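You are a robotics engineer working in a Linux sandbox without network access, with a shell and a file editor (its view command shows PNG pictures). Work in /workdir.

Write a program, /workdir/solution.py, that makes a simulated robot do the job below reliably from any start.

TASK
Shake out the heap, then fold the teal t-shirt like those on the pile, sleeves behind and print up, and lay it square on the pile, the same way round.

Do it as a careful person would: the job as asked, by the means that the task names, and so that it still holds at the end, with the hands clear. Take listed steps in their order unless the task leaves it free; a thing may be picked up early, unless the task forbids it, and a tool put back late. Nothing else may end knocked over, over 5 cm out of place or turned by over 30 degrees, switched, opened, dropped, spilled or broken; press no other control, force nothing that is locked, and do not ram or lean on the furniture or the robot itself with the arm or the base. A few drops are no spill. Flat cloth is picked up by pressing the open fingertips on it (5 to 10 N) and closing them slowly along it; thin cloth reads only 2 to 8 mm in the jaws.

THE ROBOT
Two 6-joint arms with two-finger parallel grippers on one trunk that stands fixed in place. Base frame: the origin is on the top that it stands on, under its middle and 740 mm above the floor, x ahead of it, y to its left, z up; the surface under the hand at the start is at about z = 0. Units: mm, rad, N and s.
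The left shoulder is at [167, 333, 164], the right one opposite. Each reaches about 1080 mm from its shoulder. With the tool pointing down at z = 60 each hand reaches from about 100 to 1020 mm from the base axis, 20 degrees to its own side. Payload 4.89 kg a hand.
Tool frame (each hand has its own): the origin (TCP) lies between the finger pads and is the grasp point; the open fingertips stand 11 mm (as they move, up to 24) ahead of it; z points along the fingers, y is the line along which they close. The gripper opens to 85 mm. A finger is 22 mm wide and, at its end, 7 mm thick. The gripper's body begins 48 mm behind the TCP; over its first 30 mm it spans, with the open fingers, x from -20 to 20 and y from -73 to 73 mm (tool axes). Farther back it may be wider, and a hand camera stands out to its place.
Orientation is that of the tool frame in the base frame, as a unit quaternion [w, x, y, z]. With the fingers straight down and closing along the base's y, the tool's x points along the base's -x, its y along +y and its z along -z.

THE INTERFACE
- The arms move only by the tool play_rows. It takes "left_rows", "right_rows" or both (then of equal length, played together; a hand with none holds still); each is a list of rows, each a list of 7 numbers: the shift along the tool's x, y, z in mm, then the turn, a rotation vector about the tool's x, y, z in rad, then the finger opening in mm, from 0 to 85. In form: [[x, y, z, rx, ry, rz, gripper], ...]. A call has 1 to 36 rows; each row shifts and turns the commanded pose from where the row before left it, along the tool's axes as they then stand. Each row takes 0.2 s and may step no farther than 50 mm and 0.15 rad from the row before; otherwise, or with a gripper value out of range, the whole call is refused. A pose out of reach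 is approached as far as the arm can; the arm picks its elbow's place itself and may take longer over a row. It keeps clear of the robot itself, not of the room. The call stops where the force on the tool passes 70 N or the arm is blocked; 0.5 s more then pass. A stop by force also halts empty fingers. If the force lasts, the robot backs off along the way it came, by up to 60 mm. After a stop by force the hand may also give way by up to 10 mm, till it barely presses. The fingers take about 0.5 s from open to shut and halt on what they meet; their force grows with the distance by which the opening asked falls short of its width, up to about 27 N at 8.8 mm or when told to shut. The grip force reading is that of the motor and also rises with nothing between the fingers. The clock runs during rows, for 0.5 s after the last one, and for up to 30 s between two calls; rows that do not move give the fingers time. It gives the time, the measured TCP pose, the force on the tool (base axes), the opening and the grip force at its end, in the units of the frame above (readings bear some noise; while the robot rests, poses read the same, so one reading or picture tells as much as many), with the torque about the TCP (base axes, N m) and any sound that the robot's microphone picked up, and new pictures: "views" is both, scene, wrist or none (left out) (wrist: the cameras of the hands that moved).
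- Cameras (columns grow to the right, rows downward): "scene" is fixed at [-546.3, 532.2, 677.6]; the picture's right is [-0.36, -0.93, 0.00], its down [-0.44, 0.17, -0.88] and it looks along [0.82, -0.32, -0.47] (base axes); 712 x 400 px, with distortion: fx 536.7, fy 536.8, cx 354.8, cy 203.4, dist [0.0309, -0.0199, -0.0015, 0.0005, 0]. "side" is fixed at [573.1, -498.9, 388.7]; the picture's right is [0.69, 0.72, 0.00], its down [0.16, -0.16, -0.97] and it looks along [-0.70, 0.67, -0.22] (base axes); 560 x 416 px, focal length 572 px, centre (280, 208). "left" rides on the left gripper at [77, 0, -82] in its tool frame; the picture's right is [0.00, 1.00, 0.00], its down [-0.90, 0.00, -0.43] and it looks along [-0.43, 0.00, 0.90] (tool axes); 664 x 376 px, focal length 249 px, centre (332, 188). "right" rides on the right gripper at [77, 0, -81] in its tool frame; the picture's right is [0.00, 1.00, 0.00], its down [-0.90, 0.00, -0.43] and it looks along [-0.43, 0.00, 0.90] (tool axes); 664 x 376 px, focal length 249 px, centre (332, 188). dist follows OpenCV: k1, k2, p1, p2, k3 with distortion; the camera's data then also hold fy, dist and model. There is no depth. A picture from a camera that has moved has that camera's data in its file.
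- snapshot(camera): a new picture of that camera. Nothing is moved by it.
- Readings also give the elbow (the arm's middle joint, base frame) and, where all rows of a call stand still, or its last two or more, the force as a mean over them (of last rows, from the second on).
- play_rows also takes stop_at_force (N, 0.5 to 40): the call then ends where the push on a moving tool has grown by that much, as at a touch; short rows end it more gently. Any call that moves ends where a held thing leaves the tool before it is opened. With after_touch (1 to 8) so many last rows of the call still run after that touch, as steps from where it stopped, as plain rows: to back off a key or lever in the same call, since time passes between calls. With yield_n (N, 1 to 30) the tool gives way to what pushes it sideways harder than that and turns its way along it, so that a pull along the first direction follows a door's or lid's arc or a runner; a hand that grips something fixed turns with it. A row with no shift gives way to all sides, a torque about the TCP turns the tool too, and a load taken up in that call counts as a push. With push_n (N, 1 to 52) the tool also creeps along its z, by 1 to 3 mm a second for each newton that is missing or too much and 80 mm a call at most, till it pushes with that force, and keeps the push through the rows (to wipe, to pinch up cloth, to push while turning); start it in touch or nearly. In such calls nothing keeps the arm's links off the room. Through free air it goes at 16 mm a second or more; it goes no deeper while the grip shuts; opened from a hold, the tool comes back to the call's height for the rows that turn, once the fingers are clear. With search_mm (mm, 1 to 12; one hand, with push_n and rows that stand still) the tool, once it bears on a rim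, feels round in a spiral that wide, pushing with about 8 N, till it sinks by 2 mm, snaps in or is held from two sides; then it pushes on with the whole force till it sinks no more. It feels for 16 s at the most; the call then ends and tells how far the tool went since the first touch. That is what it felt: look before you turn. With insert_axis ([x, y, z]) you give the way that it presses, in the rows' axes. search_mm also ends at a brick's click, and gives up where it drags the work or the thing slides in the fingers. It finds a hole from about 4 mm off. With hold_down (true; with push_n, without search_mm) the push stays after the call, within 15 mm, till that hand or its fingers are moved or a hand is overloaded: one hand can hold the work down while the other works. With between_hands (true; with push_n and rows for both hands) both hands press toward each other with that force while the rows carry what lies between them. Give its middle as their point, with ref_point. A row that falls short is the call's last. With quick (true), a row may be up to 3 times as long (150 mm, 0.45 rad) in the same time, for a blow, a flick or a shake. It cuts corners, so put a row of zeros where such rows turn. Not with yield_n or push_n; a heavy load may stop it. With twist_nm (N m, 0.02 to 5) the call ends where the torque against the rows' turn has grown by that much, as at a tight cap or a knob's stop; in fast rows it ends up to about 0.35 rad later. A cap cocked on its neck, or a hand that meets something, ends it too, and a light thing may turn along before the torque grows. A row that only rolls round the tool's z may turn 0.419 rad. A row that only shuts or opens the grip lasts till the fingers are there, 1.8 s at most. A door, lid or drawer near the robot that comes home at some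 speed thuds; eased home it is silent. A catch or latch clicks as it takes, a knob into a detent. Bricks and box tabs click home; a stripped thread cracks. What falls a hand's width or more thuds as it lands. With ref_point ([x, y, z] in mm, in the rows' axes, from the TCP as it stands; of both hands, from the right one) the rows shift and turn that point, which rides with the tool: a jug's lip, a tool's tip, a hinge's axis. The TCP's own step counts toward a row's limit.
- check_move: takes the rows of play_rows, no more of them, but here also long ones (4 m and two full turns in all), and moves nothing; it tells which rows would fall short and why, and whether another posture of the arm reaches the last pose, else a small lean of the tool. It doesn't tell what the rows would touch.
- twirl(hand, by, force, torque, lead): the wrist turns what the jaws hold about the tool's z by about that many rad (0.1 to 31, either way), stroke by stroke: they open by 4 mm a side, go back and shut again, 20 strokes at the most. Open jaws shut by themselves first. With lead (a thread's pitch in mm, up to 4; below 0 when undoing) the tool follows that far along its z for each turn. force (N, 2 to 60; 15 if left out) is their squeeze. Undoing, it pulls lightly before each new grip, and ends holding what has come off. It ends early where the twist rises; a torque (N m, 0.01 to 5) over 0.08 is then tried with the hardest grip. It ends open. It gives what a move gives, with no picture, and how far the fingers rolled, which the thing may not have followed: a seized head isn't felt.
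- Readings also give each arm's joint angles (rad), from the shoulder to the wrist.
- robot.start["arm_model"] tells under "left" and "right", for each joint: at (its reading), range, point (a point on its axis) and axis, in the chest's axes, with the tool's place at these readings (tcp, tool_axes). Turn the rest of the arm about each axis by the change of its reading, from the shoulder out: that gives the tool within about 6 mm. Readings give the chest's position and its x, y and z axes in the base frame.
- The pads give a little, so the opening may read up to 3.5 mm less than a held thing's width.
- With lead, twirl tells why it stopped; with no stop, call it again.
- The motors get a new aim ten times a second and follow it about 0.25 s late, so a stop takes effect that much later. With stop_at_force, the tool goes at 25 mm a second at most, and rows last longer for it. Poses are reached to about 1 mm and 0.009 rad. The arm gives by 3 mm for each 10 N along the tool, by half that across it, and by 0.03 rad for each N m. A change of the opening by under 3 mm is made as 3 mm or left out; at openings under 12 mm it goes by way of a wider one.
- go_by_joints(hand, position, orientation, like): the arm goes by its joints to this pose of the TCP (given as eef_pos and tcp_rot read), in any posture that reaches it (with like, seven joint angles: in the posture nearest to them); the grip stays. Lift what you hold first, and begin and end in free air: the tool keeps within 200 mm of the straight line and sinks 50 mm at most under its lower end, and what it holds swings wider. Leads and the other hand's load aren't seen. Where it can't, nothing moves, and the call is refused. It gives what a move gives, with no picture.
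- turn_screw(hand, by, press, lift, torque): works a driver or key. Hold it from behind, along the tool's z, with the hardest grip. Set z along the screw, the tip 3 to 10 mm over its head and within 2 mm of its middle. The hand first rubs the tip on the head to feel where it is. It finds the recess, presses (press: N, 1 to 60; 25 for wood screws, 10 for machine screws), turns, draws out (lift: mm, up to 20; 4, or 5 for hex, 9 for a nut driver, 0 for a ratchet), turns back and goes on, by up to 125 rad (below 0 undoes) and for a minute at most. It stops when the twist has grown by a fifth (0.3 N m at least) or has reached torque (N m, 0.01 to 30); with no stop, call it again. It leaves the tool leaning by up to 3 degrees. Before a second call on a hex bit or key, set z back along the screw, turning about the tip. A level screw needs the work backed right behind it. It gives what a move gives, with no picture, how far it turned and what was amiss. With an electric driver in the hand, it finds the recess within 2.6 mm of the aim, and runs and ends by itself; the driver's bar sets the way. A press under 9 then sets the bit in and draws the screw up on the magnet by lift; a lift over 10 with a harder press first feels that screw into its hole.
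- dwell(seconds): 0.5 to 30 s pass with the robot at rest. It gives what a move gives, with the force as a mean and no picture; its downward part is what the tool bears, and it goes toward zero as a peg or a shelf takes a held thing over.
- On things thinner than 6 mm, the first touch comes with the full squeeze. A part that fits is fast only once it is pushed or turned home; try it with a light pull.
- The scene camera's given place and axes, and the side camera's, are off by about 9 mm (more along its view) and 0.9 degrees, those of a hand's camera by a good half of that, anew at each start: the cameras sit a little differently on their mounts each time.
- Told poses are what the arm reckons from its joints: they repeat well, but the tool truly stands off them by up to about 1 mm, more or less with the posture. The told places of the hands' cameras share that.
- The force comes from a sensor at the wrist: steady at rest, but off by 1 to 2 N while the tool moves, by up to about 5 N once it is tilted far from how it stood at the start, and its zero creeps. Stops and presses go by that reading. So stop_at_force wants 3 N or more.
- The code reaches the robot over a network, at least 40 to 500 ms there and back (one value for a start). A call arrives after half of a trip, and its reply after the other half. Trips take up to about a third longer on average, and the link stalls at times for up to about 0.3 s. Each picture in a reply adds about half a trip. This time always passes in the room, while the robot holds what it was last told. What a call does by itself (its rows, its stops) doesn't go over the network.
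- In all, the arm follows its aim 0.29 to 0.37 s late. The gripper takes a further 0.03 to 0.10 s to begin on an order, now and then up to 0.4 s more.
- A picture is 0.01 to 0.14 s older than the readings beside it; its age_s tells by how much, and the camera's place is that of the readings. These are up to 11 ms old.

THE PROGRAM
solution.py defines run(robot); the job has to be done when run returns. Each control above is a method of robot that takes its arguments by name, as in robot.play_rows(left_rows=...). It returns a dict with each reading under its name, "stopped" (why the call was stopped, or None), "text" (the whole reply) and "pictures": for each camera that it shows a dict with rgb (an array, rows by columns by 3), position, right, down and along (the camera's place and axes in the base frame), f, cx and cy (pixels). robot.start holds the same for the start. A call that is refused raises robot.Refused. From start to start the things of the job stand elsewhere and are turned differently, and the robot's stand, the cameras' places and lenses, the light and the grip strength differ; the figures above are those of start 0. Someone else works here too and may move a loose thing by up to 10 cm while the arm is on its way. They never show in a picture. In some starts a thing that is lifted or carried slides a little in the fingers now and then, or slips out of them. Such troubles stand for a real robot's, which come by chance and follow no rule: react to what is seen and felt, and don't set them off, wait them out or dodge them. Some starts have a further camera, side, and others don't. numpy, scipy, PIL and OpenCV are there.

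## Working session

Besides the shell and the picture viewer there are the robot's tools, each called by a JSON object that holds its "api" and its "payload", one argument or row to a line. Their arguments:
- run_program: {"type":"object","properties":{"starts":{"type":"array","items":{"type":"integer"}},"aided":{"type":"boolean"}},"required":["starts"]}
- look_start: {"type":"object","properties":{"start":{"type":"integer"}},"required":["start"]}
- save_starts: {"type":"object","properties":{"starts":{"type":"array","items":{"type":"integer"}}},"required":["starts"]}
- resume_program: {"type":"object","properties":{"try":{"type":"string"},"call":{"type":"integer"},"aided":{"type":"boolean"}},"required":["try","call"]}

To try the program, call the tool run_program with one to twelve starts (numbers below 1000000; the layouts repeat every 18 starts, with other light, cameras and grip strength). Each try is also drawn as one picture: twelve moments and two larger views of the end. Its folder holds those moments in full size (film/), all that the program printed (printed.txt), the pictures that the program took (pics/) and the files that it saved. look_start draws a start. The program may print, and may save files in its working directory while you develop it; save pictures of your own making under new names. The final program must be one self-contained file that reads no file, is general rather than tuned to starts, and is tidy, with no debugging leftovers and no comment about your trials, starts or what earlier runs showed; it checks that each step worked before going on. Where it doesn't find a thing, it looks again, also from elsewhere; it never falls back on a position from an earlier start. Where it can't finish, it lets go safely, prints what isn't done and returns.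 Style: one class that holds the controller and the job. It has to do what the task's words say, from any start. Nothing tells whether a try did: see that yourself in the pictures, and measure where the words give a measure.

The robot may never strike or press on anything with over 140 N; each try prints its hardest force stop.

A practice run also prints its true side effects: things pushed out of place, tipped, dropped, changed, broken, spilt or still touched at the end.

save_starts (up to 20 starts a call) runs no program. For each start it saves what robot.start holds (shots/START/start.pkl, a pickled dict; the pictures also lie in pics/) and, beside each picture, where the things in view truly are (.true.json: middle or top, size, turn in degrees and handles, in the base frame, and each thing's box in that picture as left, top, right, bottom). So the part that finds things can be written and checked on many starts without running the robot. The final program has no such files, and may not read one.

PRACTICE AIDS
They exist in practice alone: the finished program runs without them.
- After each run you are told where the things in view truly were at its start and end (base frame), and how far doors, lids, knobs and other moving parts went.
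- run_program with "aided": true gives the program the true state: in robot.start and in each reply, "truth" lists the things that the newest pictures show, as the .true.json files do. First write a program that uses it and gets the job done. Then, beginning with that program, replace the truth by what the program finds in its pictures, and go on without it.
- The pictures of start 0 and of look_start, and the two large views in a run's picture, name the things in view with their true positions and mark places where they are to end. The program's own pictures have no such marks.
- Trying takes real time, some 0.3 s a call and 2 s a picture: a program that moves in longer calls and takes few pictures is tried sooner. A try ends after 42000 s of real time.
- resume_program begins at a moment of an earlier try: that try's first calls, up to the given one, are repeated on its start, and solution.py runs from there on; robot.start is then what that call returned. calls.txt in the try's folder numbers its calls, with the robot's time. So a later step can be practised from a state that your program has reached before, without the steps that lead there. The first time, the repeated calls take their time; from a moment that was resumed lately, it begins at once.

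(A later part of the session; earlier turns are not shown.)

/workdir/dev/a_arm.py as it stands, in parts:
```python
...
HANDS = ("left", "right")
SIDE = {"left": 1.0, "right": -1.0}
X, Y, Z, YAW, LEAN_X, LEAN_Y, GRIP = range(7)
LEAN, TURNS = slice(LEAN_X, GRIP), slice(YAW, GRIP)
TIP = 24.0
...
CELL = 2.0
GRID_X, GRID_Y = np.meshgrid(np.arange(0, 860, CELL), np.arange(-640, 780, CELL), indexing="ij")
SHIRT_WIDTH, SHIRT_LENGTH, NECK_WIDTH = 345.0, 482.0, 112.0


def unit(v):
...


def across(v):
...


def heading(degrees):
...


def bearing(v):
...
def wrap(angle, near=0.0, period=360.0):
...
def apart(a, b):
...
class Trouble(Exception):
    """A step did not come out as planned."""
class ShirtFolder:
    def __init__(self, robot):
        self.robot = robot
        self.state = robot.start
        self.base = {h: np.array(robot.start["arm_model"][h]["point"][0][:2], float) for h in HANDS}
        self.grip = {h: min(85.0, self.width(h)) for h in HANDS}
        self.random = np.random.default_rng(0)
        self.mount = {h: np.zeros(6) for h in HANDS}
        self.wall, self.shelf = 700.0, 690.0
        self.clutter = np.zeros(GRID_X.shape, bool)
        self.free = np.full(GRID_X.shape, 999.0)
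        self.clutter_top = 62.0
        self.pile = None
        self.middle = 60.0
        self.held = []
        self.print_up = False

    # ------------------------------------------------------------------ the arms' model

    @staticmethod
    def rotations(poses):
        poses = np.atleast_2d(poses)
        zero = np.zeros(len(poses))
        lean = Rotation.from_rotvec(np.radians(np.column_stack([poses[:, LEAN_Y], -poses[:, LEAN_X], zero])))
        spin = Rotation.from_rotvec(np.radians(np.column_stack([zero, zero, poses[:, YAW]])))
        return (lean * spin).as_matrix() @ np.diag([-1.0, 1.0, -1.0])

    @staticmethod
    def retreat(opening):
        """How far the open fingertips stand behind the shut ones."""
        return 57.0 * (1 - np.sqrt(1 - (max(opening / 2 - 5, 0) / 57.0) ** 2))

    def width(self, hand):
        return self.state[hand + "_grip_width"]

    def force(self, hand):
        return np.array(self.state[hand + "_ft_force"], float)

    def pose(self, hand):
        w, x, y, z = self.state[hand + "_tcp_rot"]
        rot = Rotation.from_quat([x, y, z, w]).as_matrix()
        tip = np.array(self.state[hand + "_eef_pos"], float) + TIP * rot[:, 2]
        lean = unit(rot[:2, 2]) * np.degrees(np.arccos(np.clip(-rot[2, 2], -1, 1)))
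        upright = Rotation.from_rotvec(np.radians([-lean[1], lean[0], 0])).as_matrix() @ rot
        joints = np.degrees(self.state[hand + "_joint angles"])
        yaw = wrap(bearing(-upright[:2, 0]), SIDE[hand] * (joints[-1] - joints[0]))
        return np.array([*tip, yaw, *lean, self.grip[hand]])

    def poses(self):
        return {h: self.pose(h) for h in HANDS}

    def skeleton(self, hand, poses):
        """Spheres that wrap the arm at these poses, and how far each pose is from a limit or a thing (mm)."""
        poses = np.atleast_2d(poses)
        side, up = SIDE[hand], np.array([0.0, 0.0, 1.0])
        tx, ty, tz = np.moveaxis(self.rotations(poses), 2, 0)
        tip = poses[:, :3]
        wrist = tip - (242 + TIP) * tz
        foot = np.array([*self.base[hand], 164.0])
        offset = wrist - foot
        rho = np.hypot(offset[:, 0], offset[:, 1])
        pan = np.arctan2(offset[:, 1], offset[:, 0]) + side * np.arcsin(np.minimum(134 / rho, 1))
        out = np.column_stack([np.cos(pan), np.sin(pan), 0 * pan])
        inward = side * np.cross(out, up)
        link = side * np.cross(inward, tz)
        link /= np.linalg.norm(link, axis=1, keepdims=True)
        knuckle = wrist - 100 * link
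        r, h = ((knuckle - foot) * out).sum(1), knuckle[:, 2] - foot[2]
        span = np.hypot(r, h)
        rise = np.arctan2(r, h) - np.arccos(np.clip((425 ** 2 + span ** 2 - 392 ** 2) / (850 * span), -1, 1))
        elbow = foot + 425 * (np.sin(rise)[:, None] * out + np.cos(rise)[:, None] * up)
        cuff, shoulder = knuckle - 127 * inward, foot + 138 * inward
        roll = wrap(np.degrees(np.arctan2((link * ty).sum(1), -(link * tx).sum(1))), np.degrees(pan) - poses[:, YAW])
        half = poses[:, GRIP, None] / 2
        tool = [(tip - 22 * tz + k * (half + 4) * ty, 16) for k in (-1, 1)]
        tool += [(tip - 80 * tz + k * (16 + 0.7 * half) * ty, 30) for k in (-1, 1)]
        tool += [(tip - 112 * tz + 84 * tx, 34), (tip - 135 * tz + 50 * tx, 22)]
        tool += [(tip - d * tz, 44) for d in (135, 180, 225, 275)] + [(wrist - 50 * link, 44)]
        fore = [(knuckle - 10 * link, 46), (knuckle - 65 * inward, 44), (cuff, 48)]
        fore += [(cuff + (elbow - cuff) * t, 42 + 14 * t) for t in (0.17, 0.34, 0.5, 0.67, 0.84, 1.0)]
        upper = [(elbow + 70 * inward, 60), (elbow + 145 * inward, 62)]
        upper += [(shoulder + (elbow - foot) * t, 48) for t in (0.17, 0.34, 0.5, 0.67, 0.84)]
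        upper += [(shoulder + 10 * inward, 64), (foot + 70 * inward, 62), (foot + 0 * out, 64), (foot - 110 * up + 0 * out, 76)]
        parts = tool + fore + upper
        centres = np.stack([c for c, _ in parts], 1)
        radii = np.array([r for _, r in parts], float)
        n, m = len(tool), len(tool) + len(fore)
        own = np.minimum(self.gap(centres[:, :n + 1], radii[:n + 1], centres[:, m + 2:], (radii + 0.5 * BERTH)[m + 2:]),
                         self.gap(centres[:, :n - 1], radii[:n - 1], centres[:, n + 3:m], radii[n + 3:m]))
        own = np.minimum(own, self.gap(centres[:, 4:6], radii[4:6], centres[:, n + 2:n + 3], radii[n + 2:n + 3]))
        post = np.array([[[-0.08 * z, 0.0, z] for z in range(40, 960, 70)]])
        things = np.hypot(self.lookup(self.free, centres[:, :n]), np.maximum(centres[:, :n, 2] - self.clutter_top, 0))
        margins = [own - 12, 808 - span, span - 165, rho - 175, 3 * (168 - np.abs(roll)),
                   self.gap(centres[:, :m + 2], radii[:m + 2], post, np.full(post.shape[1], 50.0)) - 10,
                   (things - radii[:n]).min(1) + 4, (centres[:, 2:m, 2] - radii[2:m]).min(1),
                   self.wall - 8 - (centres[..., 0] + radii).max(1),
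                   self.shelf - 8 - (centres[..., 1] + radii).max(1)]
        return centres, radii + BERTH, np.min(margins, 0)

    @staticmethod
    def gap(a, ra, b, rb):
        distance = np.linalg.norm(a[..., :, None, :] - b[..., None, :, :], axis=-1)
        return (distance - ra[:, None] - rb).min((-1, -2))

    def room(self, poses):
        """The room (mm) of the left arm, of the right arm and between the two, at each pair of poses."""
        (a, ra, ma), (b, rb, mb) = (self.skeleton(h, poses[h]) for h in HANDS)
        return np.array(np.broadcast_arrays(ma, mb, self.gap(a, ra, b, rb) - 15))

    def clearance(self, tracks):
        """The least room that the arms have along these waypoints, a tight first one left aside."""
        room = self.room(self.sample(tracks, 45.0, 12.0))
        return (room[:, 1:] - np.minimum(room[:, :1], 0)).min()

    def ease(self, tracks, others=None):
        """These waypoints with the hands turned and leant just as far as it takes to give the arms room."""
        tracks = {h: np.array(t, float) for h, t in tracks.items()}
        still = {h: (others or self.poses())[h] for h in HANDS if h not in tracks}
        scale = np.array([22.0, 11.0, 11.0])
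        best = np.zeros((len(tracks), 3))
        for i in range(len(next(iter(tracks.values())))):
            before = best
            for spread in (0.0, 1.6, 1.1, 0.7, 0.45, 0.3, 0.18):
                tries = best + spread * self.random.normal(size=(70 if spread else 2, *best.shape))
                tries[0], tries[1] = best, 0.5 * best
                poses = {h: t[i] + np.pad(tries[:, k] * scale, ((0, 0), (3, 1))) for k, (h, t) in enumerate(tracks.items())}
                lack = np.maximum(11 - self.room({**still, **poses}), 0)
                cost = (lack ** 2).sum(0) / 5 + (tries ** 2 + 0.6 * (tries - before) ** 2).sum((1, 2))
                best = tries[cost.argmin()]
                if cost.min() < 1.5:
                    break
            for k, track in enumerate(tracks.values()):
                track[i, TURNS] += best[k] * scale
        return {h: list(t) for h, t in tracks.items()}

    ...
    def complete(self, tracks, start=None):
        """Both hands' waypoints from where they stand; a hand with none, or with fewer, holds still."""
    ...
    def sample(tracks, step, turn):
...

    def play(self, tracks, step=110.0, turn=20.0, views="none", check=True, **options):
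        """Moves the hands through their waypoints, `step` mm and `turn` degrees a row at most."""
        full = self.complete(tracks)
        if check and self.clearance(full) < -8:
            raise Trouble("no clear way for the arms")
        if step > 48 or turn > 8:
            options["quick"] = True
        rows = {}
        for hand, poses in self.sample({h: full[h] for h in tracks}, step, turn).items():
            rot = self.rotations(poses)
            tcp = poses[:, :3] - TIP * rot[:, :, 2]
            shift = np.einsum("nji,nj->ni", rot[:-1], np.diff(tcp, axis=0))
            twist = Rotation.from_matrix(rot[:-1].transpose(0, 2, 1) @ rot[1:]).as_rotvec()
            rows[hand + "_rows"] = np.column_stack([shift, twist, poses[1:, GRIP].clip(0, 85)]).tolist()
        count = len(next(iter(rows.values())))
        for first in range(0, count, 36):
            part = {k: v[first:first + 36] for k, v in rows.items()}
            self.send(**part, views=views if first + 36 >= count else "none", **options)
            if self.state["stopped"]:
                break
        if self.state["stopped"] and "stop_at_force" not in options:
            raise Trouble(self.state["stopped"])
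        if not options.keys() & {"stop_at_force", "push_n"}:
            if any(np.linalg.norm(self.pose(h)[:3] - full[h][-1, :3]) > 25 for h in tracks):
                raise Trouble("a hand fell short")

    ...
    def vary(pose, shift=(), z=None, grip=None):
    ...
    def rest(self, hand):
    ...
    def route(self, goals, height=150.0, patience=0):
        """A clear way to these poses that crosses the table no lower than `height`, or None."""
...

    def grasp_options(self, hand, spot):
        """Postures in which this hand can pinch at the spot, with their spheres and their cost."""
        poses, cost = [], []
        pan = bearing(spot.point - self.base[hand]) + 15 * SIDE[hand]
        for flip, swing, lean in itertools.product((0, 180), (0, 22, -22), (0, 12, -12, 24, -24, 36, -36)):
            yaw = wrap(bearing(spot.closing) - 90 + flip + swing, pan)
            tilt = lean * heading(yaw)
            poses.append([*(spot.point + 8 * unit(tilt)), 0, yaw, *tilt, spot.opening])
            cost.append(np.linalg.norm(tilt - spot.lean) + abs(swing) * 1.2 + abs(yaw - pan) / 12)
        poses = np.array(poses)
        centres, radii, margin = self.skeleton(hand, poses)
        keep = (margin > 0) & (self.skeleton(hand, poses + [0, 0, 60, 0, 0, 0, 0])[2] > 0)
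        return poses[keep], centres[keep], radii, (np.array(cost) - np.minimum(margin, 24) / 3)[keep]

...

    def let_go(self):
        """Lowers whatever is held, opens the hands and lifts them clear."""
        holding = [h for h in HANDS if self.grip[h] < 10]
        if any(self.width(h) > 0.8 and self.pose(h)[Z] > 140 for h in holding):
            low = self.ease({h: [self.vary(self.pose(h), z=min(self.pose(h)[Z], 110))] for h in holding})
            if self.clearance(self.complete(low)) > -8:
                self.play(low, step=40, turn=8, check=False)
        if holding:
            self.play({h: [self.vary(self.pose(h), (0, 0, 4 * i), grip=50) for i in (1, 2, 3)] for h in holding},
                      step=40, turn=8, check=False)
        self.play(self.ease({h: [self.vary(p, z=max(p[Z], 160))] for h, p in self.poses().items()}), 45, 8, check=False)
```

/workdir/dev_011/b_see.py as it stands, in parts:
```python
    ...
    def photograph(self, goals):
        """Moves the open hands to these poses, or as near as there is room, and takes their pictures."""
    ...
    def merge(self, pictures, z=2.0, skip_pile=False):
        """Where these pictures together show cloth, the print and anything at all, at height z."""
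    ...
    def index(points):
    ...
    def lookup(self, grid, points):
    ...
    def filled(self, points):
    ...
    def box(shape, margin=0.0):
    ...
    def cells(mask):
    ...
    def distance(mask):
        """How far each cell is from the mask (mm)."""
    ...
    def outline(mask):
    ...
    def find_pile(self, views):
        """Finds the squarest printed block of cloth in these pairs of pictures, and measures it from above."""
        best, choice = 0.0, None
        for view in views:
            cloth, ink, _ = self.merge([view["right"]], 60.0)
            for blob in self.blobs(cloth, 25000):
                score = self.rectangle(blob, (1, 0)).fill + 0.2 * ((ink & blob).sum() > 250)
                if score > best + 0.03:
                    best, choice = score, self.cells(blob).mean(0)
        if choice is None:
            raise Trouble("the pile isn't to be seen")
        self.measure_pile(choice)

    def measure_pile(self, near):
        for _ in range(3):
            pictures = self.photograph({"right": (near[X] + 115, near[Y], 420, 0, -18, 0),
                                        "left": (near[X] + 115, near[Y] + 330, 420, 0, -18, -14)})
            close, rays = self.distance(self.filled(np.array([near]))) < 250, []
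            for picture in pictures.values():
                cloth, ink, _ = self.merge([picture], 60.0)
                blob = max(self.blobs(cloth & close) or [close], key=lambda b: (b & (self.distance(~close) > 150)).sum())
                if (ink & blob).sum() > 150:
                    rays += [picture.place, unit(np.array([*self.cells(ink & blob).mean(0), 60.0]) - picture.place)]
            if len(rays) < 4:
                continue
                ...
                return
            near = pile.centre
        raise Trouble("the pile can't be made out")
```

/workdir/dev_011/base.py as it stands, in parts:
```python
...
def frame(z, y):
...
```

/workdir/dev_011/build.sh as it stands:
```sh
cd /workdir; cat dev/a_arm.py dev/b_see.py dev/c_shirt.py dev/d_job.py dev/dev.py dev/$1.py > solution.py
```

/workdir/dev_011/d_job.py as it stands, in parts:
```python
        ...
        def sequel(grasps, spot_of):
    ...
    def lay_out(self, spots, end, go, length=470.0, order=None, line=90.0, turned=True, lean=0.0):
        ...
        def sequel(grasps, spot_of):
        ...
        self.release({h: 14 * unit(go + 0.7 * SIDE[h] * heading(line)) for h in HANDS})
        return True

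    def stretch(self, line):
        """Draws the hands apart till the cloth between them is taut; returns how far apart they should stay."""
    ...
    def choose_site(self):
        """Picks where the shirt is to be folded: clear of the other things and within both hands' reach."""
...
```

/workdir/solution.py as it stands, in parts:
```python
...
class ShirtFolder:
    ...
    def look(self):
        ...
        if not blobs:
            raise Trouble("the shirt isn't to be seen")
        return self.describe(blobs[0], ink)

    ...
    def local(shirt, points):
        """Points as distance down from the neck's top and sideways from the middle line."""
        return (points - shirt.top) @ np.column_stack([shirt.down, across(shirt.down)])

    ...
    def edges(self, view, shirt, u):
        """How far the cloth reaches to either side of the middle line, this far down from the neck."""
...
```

```bash
cd /workdir; python3 - <<'E'
s=open('dev/a_arm.py').read()
s=s.replace('''SHIRT_WIDTH, SHIRT_LENGTH, NECK_WIDTH = 345.0, 482.0, 112.0
''','''# Half of the flat shirt's outline: distance down from the top of the neck, and sideways from the middle (mm).
OUTLINE = np.array([(16, 0), (11, 35), (0, 55), (43, 153), (116, 274), (208, 222), (199, 178), (270, 177), (484, 173), (484, 0)], float)
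NAPE, NECK, SHOULDER, CUFF, ARMPIT, WAIST, HEM, HEM_MIDDLE = 0, 2, 3, 4, 6, 7, 8, 9
LENGTH, WIDTH, LAYER = OUTLINE[HEM, 0], 2 * OUTLINE[HEM, 1], 1.3
''')
s=s.replace('''        self.held = []
        self.print_up = False
''','''        self.site = None
        self.held = []
        self.untwisted = 0
''')
s=s.replace('''        rows = {}
        for hand, poses in self.sample({h: full[h] for h in tracks}, step, turn).items():
            rot = self.rotations(poses)
            tcp = poses[:, :3] - TIP * rot[:, :, 2]
            shift = np.einsum("nji,nj->ni", rot[:-1], np.diff(tcp, axis=0))
            twist = Rotation.from_matrix(rot[:-1].transpose(0, 2, 1) @ rot[1:]).as_rotvec()
            rows[hand + "_rows"] = np.column_stack([shift, twist, poses[1:, GRIP].clip(0, 85)]).tolist()
''','''        rows = self.rows({h: full[h] for h in tracks}, step, turn)
''')
s=s.replace('''    def play(self, tracks,''','''    def rows(self, tracks, step, turn):
        rows = {}
        for hand, poses in self.sample(tracks, step, turn).items():
            rot = self.rotations(poses)
            tcp = poses[:, :3] - TIP * rot[:, :, 2]
            shift = np.einsum("nji,nj->ni", rot[:-1], np.diff(tcp, axis=0))
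            twist = Rotation.from_matrix(rot[:-1].transpose(0, 2, 1) @ rot[1:]).as_rotvec()
            rows[hand + "_rows"] = np.column_stack([shift, twist, poses[1:, GRIP].clip(0, 85)]).tolist()
        return rows

    def permitted(self, tracks):
        """Whether the robot itself finds these waypoints in reach."""
        full = self.complete(tracks)
        for step in (80, 120, 200, 400):
            rows = self.rows(full, step, step / 4)
            if len(rows["left_rows"]) <= 36:
                break
        try:
            reply = self.robot.check_move(**{k: v[:36] for k, v in rows.items()})
        except self.robot.Refused:
            return True
        return not any("fall short" in key for key in reply)

    def play(self, tracks,''')
a=s.index('    def grasp_options'); b=s.index('    def let_go')
s=s[:a]+'''    @staticmethod
    def corner_spot(corner, depth=16.0, opening=38.0):
        """A place to gather a corner: the jaws close across it."""
        return SimpleNamespace(point=corner.point - depth * corner.outward, outward=corner.outward, opening=opening, layers=0, floor=0.0)

    @staticmethod
    def edge_spot(edge, outward, layers, depth, beyond=7.0):
        """A place to take all layers of an edge: one finger pins them `depth` inside it, the other sweeps them in."""
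        return SimpleNamespace(point=edge - depth * outward, outward=outward, opening=depth + beyond, layers=layers, floor=0.0)

    def closing(self, spot, grasp, opening):
        """The pose at this opening on the way to a grasp, with the fingertips touching."""
        pose = self.vary(grasp, grip=opening)
        sideways = np.radians(np.linalg.norm(grasp[LEAN]))
        pose[Z] = spot.floor + 10 * np.sin(sideways) - self.retreat(opening) * np.cos(sideways)
        if spot.layers:
            gap = max(opening, 2.4 * LAYER * spot.layers - 3)
            tilt = np.arcsin(max(LAYER * spot.layers - 1.5, 0) / (gap + 7))
            pose[:2] += gap / 2 * np.cos(tilt) * spot.outward
            pose[Z] += LAYER * spot.layers - gap / 2 * np.sin(tilt)
            pose[LEAN] -= np.degrees(tilt) * spot.outward
        return pose

    def grasp_options(self, hand, spot):
        """Postures in which this hand can pinch at the spot, the spheres round the arm in each, and their cost."""
        poses, cost = [], []
        pan = bearing(spot.point - self.base[hand]) + 15 * SIDE[hand]
        swings, leans = ((0, 12, -12), (0, 6, -6, 13, -13, 22, -22)) if spot.layers else ((0, 22, -22), (0, 12, -12, 24, -24, 36, -36))
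        for flip, swing, lean in itertools.product((0, 180), swings, leans):
            yaw = wrap(bearing(spot.outward) + 90 * bool(spot.layers) + flip + swing, pan)
            poses.append([*(spot.point + 8 * np.sign(lean) * heading(yaw)), 0, yaw, *(lean * heading(yaw)), 0])
            cost.append((abs(lean) + abs(swing) * 1.2) * (2 if spot.layers else 1) + abs(yaw - pan) / 12)
        starts = np.array([self.closing(spot, np.array(pose), spot.opening) for pose in poses])
        centres, radii, margin = self.skeleton(hand, starts)
        keep = (margin > 0) & (self.skeleton(hand, starts + [0, 0, 60, 0, 0, 0, 0])[2] > 0)
        return np.array(poses)[keep], centres[keep], radii, (np.array(cost) - np.minimum(margin, 24) / 3)[keep]

    def plan_grasp(self, spots, sequel):
        """Picks hands and postures for pinching at the spots so that the moves after it are possible too.

        sequel(shut, spot_of) gives those moves' waypoints from the poses of the shut hands, or None.
        """
        choices = []
        for order in itertools.permutations(HANDS, len(spots)):
            options = [self.grasp_options(h, spot) for h, spot in zip(order, spots)]
            if any(len(option[0]) == 0 for option in options):
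                continue
            reach = sum(apart(spot.point, self.base[h]) for h, spot in zip(order, spots)) / 15
            if len(order) == 1:
                choices += [(cost + reach, order, [pose]) for pose, cost in zip(options[0][0], options[0][3])]
                continue
            (pa, a, ra, ca), (pb, b, rb, cb) = options
            room = self.gap(a[:, None], ra, b[None], rb) - 12
            choices += [(ca[i] + cb[j] + reach - min(room[i, j], 30) / 3, order, [pa[i], pb[j]]) for i, j in np.argwhere(room > 0)]
        tried = []
        for _, order, poses in sorted(choices, key=lambda choice: choice[0]):
            yaws = np.array([pose[YAW] for pose in poses])
            if sum(order == o and np.abs(yaws - y).max() < 90 for o, y in tried) >= 2:
                continue
            tried.append((order, yaws))
            grasps, spot_of = dict(zip(order, poses)), dict(zip(order, spots))
            after = sequel({h: self.closing(spot_of[h], grasps[h], 0) for h in order}, spot_of)
            hover = {h: self.vary(self.closing(spot_of[h], grasps[h], spot_of[h].opening), (0, 0, 22)) if h in grasps
                     else self.rest(h) for h in HANDS}
            way = after and self.route(hover, patience=40)
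            if not way:
                continue
            after = self.ease(after, hover)
            if self.clearance(self.complete(after, hover)) > -3 and self.permitted({h: way[h] + after.get(h, []) for h in HANDS}):
                return SimpleNamespace(grasps=grasps, spot_of=spot_of, way=way, tracks=after)
        return None

    def pinch(self, plan, press=7.0):
        """Sets the open fingertips down on the planned spots and closes them along the cloth."""
        self.play(plan.way, step=130, turn=24)
        strokes = {h: np.array([self.closing(spot, plan.grasps[h], spot.opening * part) for part in (1, 1, 0.8, 0.6, 0.4, 0.2, 0, 0)])
                   for h, spot in plan.spot_of.items()}
        high = list(strokes)
        for _ in range(2):
            self.play({h: [self.vary(strokes[h][0], (0, 0, -1))] for h in high}, step=5.5, turn=8, check=False, stop_at_force=6)
            high = [h for h in strokes if self.pose(h)[Z] > strokes[h][0, Z] + 3 and self.force(h)[Z] < 2]
            if not high:
                break
        for hand, stroke in strokes.items():
            above = self.pose(hand)[Z] - stroke[0, Z]
            if above > 22:
                raise Trouble("something lies under the fingers")
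            stroke[:, Z] += above
            stroke[::2, :2] += 1.3 * heading(stroke[0, YAW])
        self.play({h: list(stroke) for h, stroke in strokes.items()}, step=40, turn=8, check=False, push_n=press)
        self.check_hold(strokes)

    def check_hold(self, hands):
        if min(self.width(h) for h in hands) < 0.8:
            raise Trouble("the fingers hold no cloth")

    def release(self, wipes, gap=26.0):
        """Opens the fingers, draws each hand off along its wipe, which smooths the pinched bit, and lifts it."""
        tracks = {}
        for hand, wipe in wipes.items():
            now = self.vary(self.pose(hand), grip=self.width(hand) + gap)
            rise = gap / 2 * abs(np.radians(now[LEAN]) @ across(heading(now[YAW])))
            tracks[hand] = [self.vary(now, (*wipe * part, rise + z)) for part, z in ((0.3, 0), (0.6, 1), (0.8, 3), (1, 12), (1, 45))]
        if self.clearance(self.complete(tracks)) < -3:
            tracks = self.ease(tracks)
        self.play(tracks, step=45, turn=8, check=False)

'''+s[b:]
open('dev/a_arm.py','w').write(s)
E
cat > dev/c_shirt.py <<'E'

    # ------------------------------------------------------------------ making out the shirt

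    def look(self):
        """The loose shirt as it now lies on the table."""
        pictures = []
        for x, reach, lean in ((450, 140, -9), (340, 190, -24), (520, 300, -9)):
            pictures += self.photograph({h: (x, self.middle + reach * SIDE[h], 490, 0, lean, 0) for h in HANDS}).values()
            if len(pictures) == 2:
                self.follow_pile(pictures[-1])
            cloth, ink, seen = self.merge(pictures, skip_pile=True)
            blobs = self.blobs(cloth)
            unseen = ~seen & ~self.filled(self.box(self.pile, 90))
            if blobs and (self.distance(unseen)[blobs[0]] < 5).sum() < 12:
                break
        if not blobs:
            raise Trouble("the shirt isn't to be seen")
        return self.describe(blobs[0], ink)

    def follow_pile(self, picture):
        """Measures the pile anew if the picture shows that it has been moved."""
        cloth, _, seen = self.merge([picture], self.pile.top)
        bare = seen & self.filled(self.box(self.pile, -12)) & ~np.any([cloth, *self.blobs(cloth)], axis=0)
        if bare.sum() * CELL ** 2 > 1200 and self.measure_pile(self.pile.centre):
            self.choose_site()

    def describe(self, mask, ink):
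        depth = cv2.GaussianBlur(self.distance(mask) - self.distance(~mask), (0, 0), 1.5)
        slope = np.gradient(depth)
        return SimpleNamespace(mask=mask, ink=self.cells(ink & mask), rim=self.outline(mask), cells=self.cells(mask),
                               area=mask.sum() * CELL ** 2, corners=self.corners(mask), depth=depth,
                               normal=(slope[0] + 1j * slope[1]) / np.maximum(np.hypot(*slope), 1e-6))

    @staticmethod
    def local(shirt, points):
        """Points as distance down from the neck's top and sideways from the middle line."""
        return (points - shirt.top) @ np.column_stack([shirt.down, across(shirt.down)])

    @staticmethod
    def world(shirt, points):
        return shirt.top + np.asarray(points) @ np.array([shirt.down, across(shirt.down)])

    def landmark(self, shirt, which, side):
        return self.world(shirt, OUTLINE[which] * [1, side])

    @staticmethod
    def pattern(runs):
        """Points and normals, as complex numbers, along runs (side, first, last) of the flat shirt's outline."""
        points, normals = [], []
        for side, first, last in runs:
            for a, b in zip(OUTLINE[first:last], OUTLINE[first + 1:last + 1]):
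                count = max(int(apart(a, b) / 9), 2)
                points += list((a + np.outer((np.arange(count) + 0.5) / count, b - a)) * [1, side])
                normals += [across(unit(b - a)) * [1, side]] * count
        return np.array(points) @ [1, 1j], np.array(normals) @ [1, 1j]

    def agreement(self, view, pattern, places, tolerance=7.0):
        """How much of the pattern lies on the cloth's outline at each place [x, y, turn], from 0 to 1."""
        turn = np.exp(1j * np.radians(places[:, 2:]))
        points = places[:, :1] + 1j * places[:, 1:2] + turn * pattern[0]
        points = np.stack([points.real, points.imag], -1)
        facing = np.maximum((self.lookup(view.normal, points) / (turn * pattern[1])).real, 0)
        return (np.exp(-(self.lookup(view.depth, points) / tolerance) ** 2) * facing ** 4).mean(1)

    def match(self, view, runs, anchor, places):
        """The shirt's frame in which these runs fit the cloth's outline best, given rough places of one point."""
        points, normals = self.pattern(runs)
        steps, best = np.array(list(itertools.product((-1, 0, 1), repeat=3))), np.array(places, float)
        turn = 60 / np.abs(points - complex(*anchor)).mean()
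        for size in (7, 5, 3.5, 2.5, 1.5, 1, 1):
            tries = (best[:, None] + steps * size * [1, 1, turn]).reshape(-1, 3)
            scores = self.agreement(view, (points - complex(*anchor), normals), tries, max(7, 2 * size))
            best = tries[np.argsort(-scores)[:4]]
        down = heading(best[0, 2])
        return SimpleNamespace(top=best[0, :2] - anchor[0] * down - anchor[1] * across(down), down=down, score=scores.max())

    def find_sleeves(self, view):
        """The sleeves that lie flat, best first, each as the shirt's frame that it implies."""
        found = []
        for side, corner in itertools.product((1, -1), view.corners):
            places = [(*corner.point, bearing(corner.outward) - 100 * side + swing) for swing in (-15, 0, 15)]
            sleeve = self.match(view, [(side, SHOULDER, WAIST)], OUTLINE[CUFF] * [1, side], places)
            if sleeve.score > 0.7 and apart(corner.point, self.landmark(sleeve, CUFF, side)) < 30:
                sleeve.side, sleeve.cuff = side, corner
                found.append(sleeve)
        return sorted(found, key=lambda sleeve: -sleeve.score)

    def find_hem(self, view):
        """The shirt's frame by the two corners that look most like the hem's: a body apart, between straight edges."""
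        off_rim, found = np.abs(view.depth), []
        for a, b in itertools.permutations(view.corners, 2):
            span, body, middle = apart(a.point, b.point), across(unit(b.point - a.point)), (a.point + b.point) / 2
            if abs(span - WIDTH) > 60 or not self.lookup(view.mask, middle + np.outer([50, 110, 170], body)).all():
                continue
            misfit = self.lookup(off_rim, np.linspace(a.point, b.point, 15)).mean() + abs(span - WIDTH + 5) / 8
            for corner in (a, b):
                misfit += min(self.lookup(off_rim, corner.point + np.outer(np.arange(20, 200, 15), heading(bearing(body) + swing))).mean()
                              + abs(swing) / 4 for swing in range(-24, 25, 3))
            rank = misfit + 6 * (self.was_held(a) + self.was_held(b)) * (view.area < 140000)
            found.append(SimpleNamespace(top=middle + LENGTH * body, down=-body, corners={1: b, -1: a}, misfit=misfit, rank=rank))
        return min((hem for hem in found if hem.misfit < 28), key=lambda hem: hem.rank, default=None)

    def find_shirt(self, view, guesses):
        """The flat shirt's outline fitted to the cloth, with how much is missing from it and how much sticks out."""
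        middle = np.array([LENGTH / 2, 0])
        shirt = self.match(view, [(side, NAPE, HEM_MIDDLE) for side in (1, -1)], middle,
                           [(*self.world(guess, middle), bearing(guess.down)) for guess in guesses])
        corners = self.index(self.world(shirt, np.vstack([OUTLINE, OUTLINE[::-1] * [1, -1]])))
        flat = cv2.fillPoly(np.zeros(GRID_X.shape, np.uint8), [corners[:, ::-1].astype(np.int32)], 1) > 0
        missing = self.local(shirt, self.cells(flat & (view.depth > 8)))
        shirt.missing = len(missing) * CELL ** 2
        shirt.missing_middle = (np.abs(missing[:, 1]) < 130).sum() * CELL ** 2
        shirt.excess = (view.mask & (self.distance(flat) > 10)).sum() * CELL ** 2
        return shirt

    def print_up(self, view, shirt):
        """Whether the print shows where it would on a shirt that lies on its back."""
        u, v = self.local(shirt, view.ink).T
        return ((u > 150) & (u < 290) & (np.abs(v) < 130)).sum() > 80

    def was_held(self, corner):
        return any(apart(corner.point, place) < 60 for place in self.held)

    def rim_point(self, view, point):
        """The outline where it comes nearest to the point, and the way out from there."""
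        edge = view.rim[apart(view.rim, point).argmin()]
        return SimpleNamespace(point=edge, outward=unit(edge - view.cells[apart(view.cells, edge) < 45].mean(0)))

    def corner_near(self, view, point, within):
        corners = [corner for corner in view.corners if apart(corner.point, point) < within]
        return min(corners, key=lambda c: apart(c.point, point) + 250 * c.share, default=None)

    def reach(self, view, shirt, point, way, width=8.0):
        """Where the cloth ends on the line through a point along `way`; all three in the shirt's frame."""
        offset = self.local(shirt, view.cells) - point
        band = offset[np.abs(offset @ across(way)) < width] @ way
        if len(band) < 20:
            raise Trouble("the cloth doesn't lie where it should")
        return point + (np.sort(band)[-int(width / CELL)] + CELL / 2) * np.array(way)
E
python3 - <<'E'
s=open('/workdir/dev/b_see.py').read()
s=s.replace('''        if choice is None:
            raise Trouble("the pile isn't to be seen")
        self.measure_pile(choice)

    def measure_pile(self, near):
''','''        if choice is None or not self.measure_pile(choice):
            raise Trouble("the pile can't be made out")

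    def measure_pile(self, near):
        """Measures the pile from above; returns whether it showed as a clean block."""
''')
s=s.replace('''                return
            near = pile.centre
        raise Trouble("the pile can't be made out")''','''                return True
            near = pile.centre
        return False''')
open('/workdir/dev/b_see.py','w').write(s)
E
```

```text
(no output)
```

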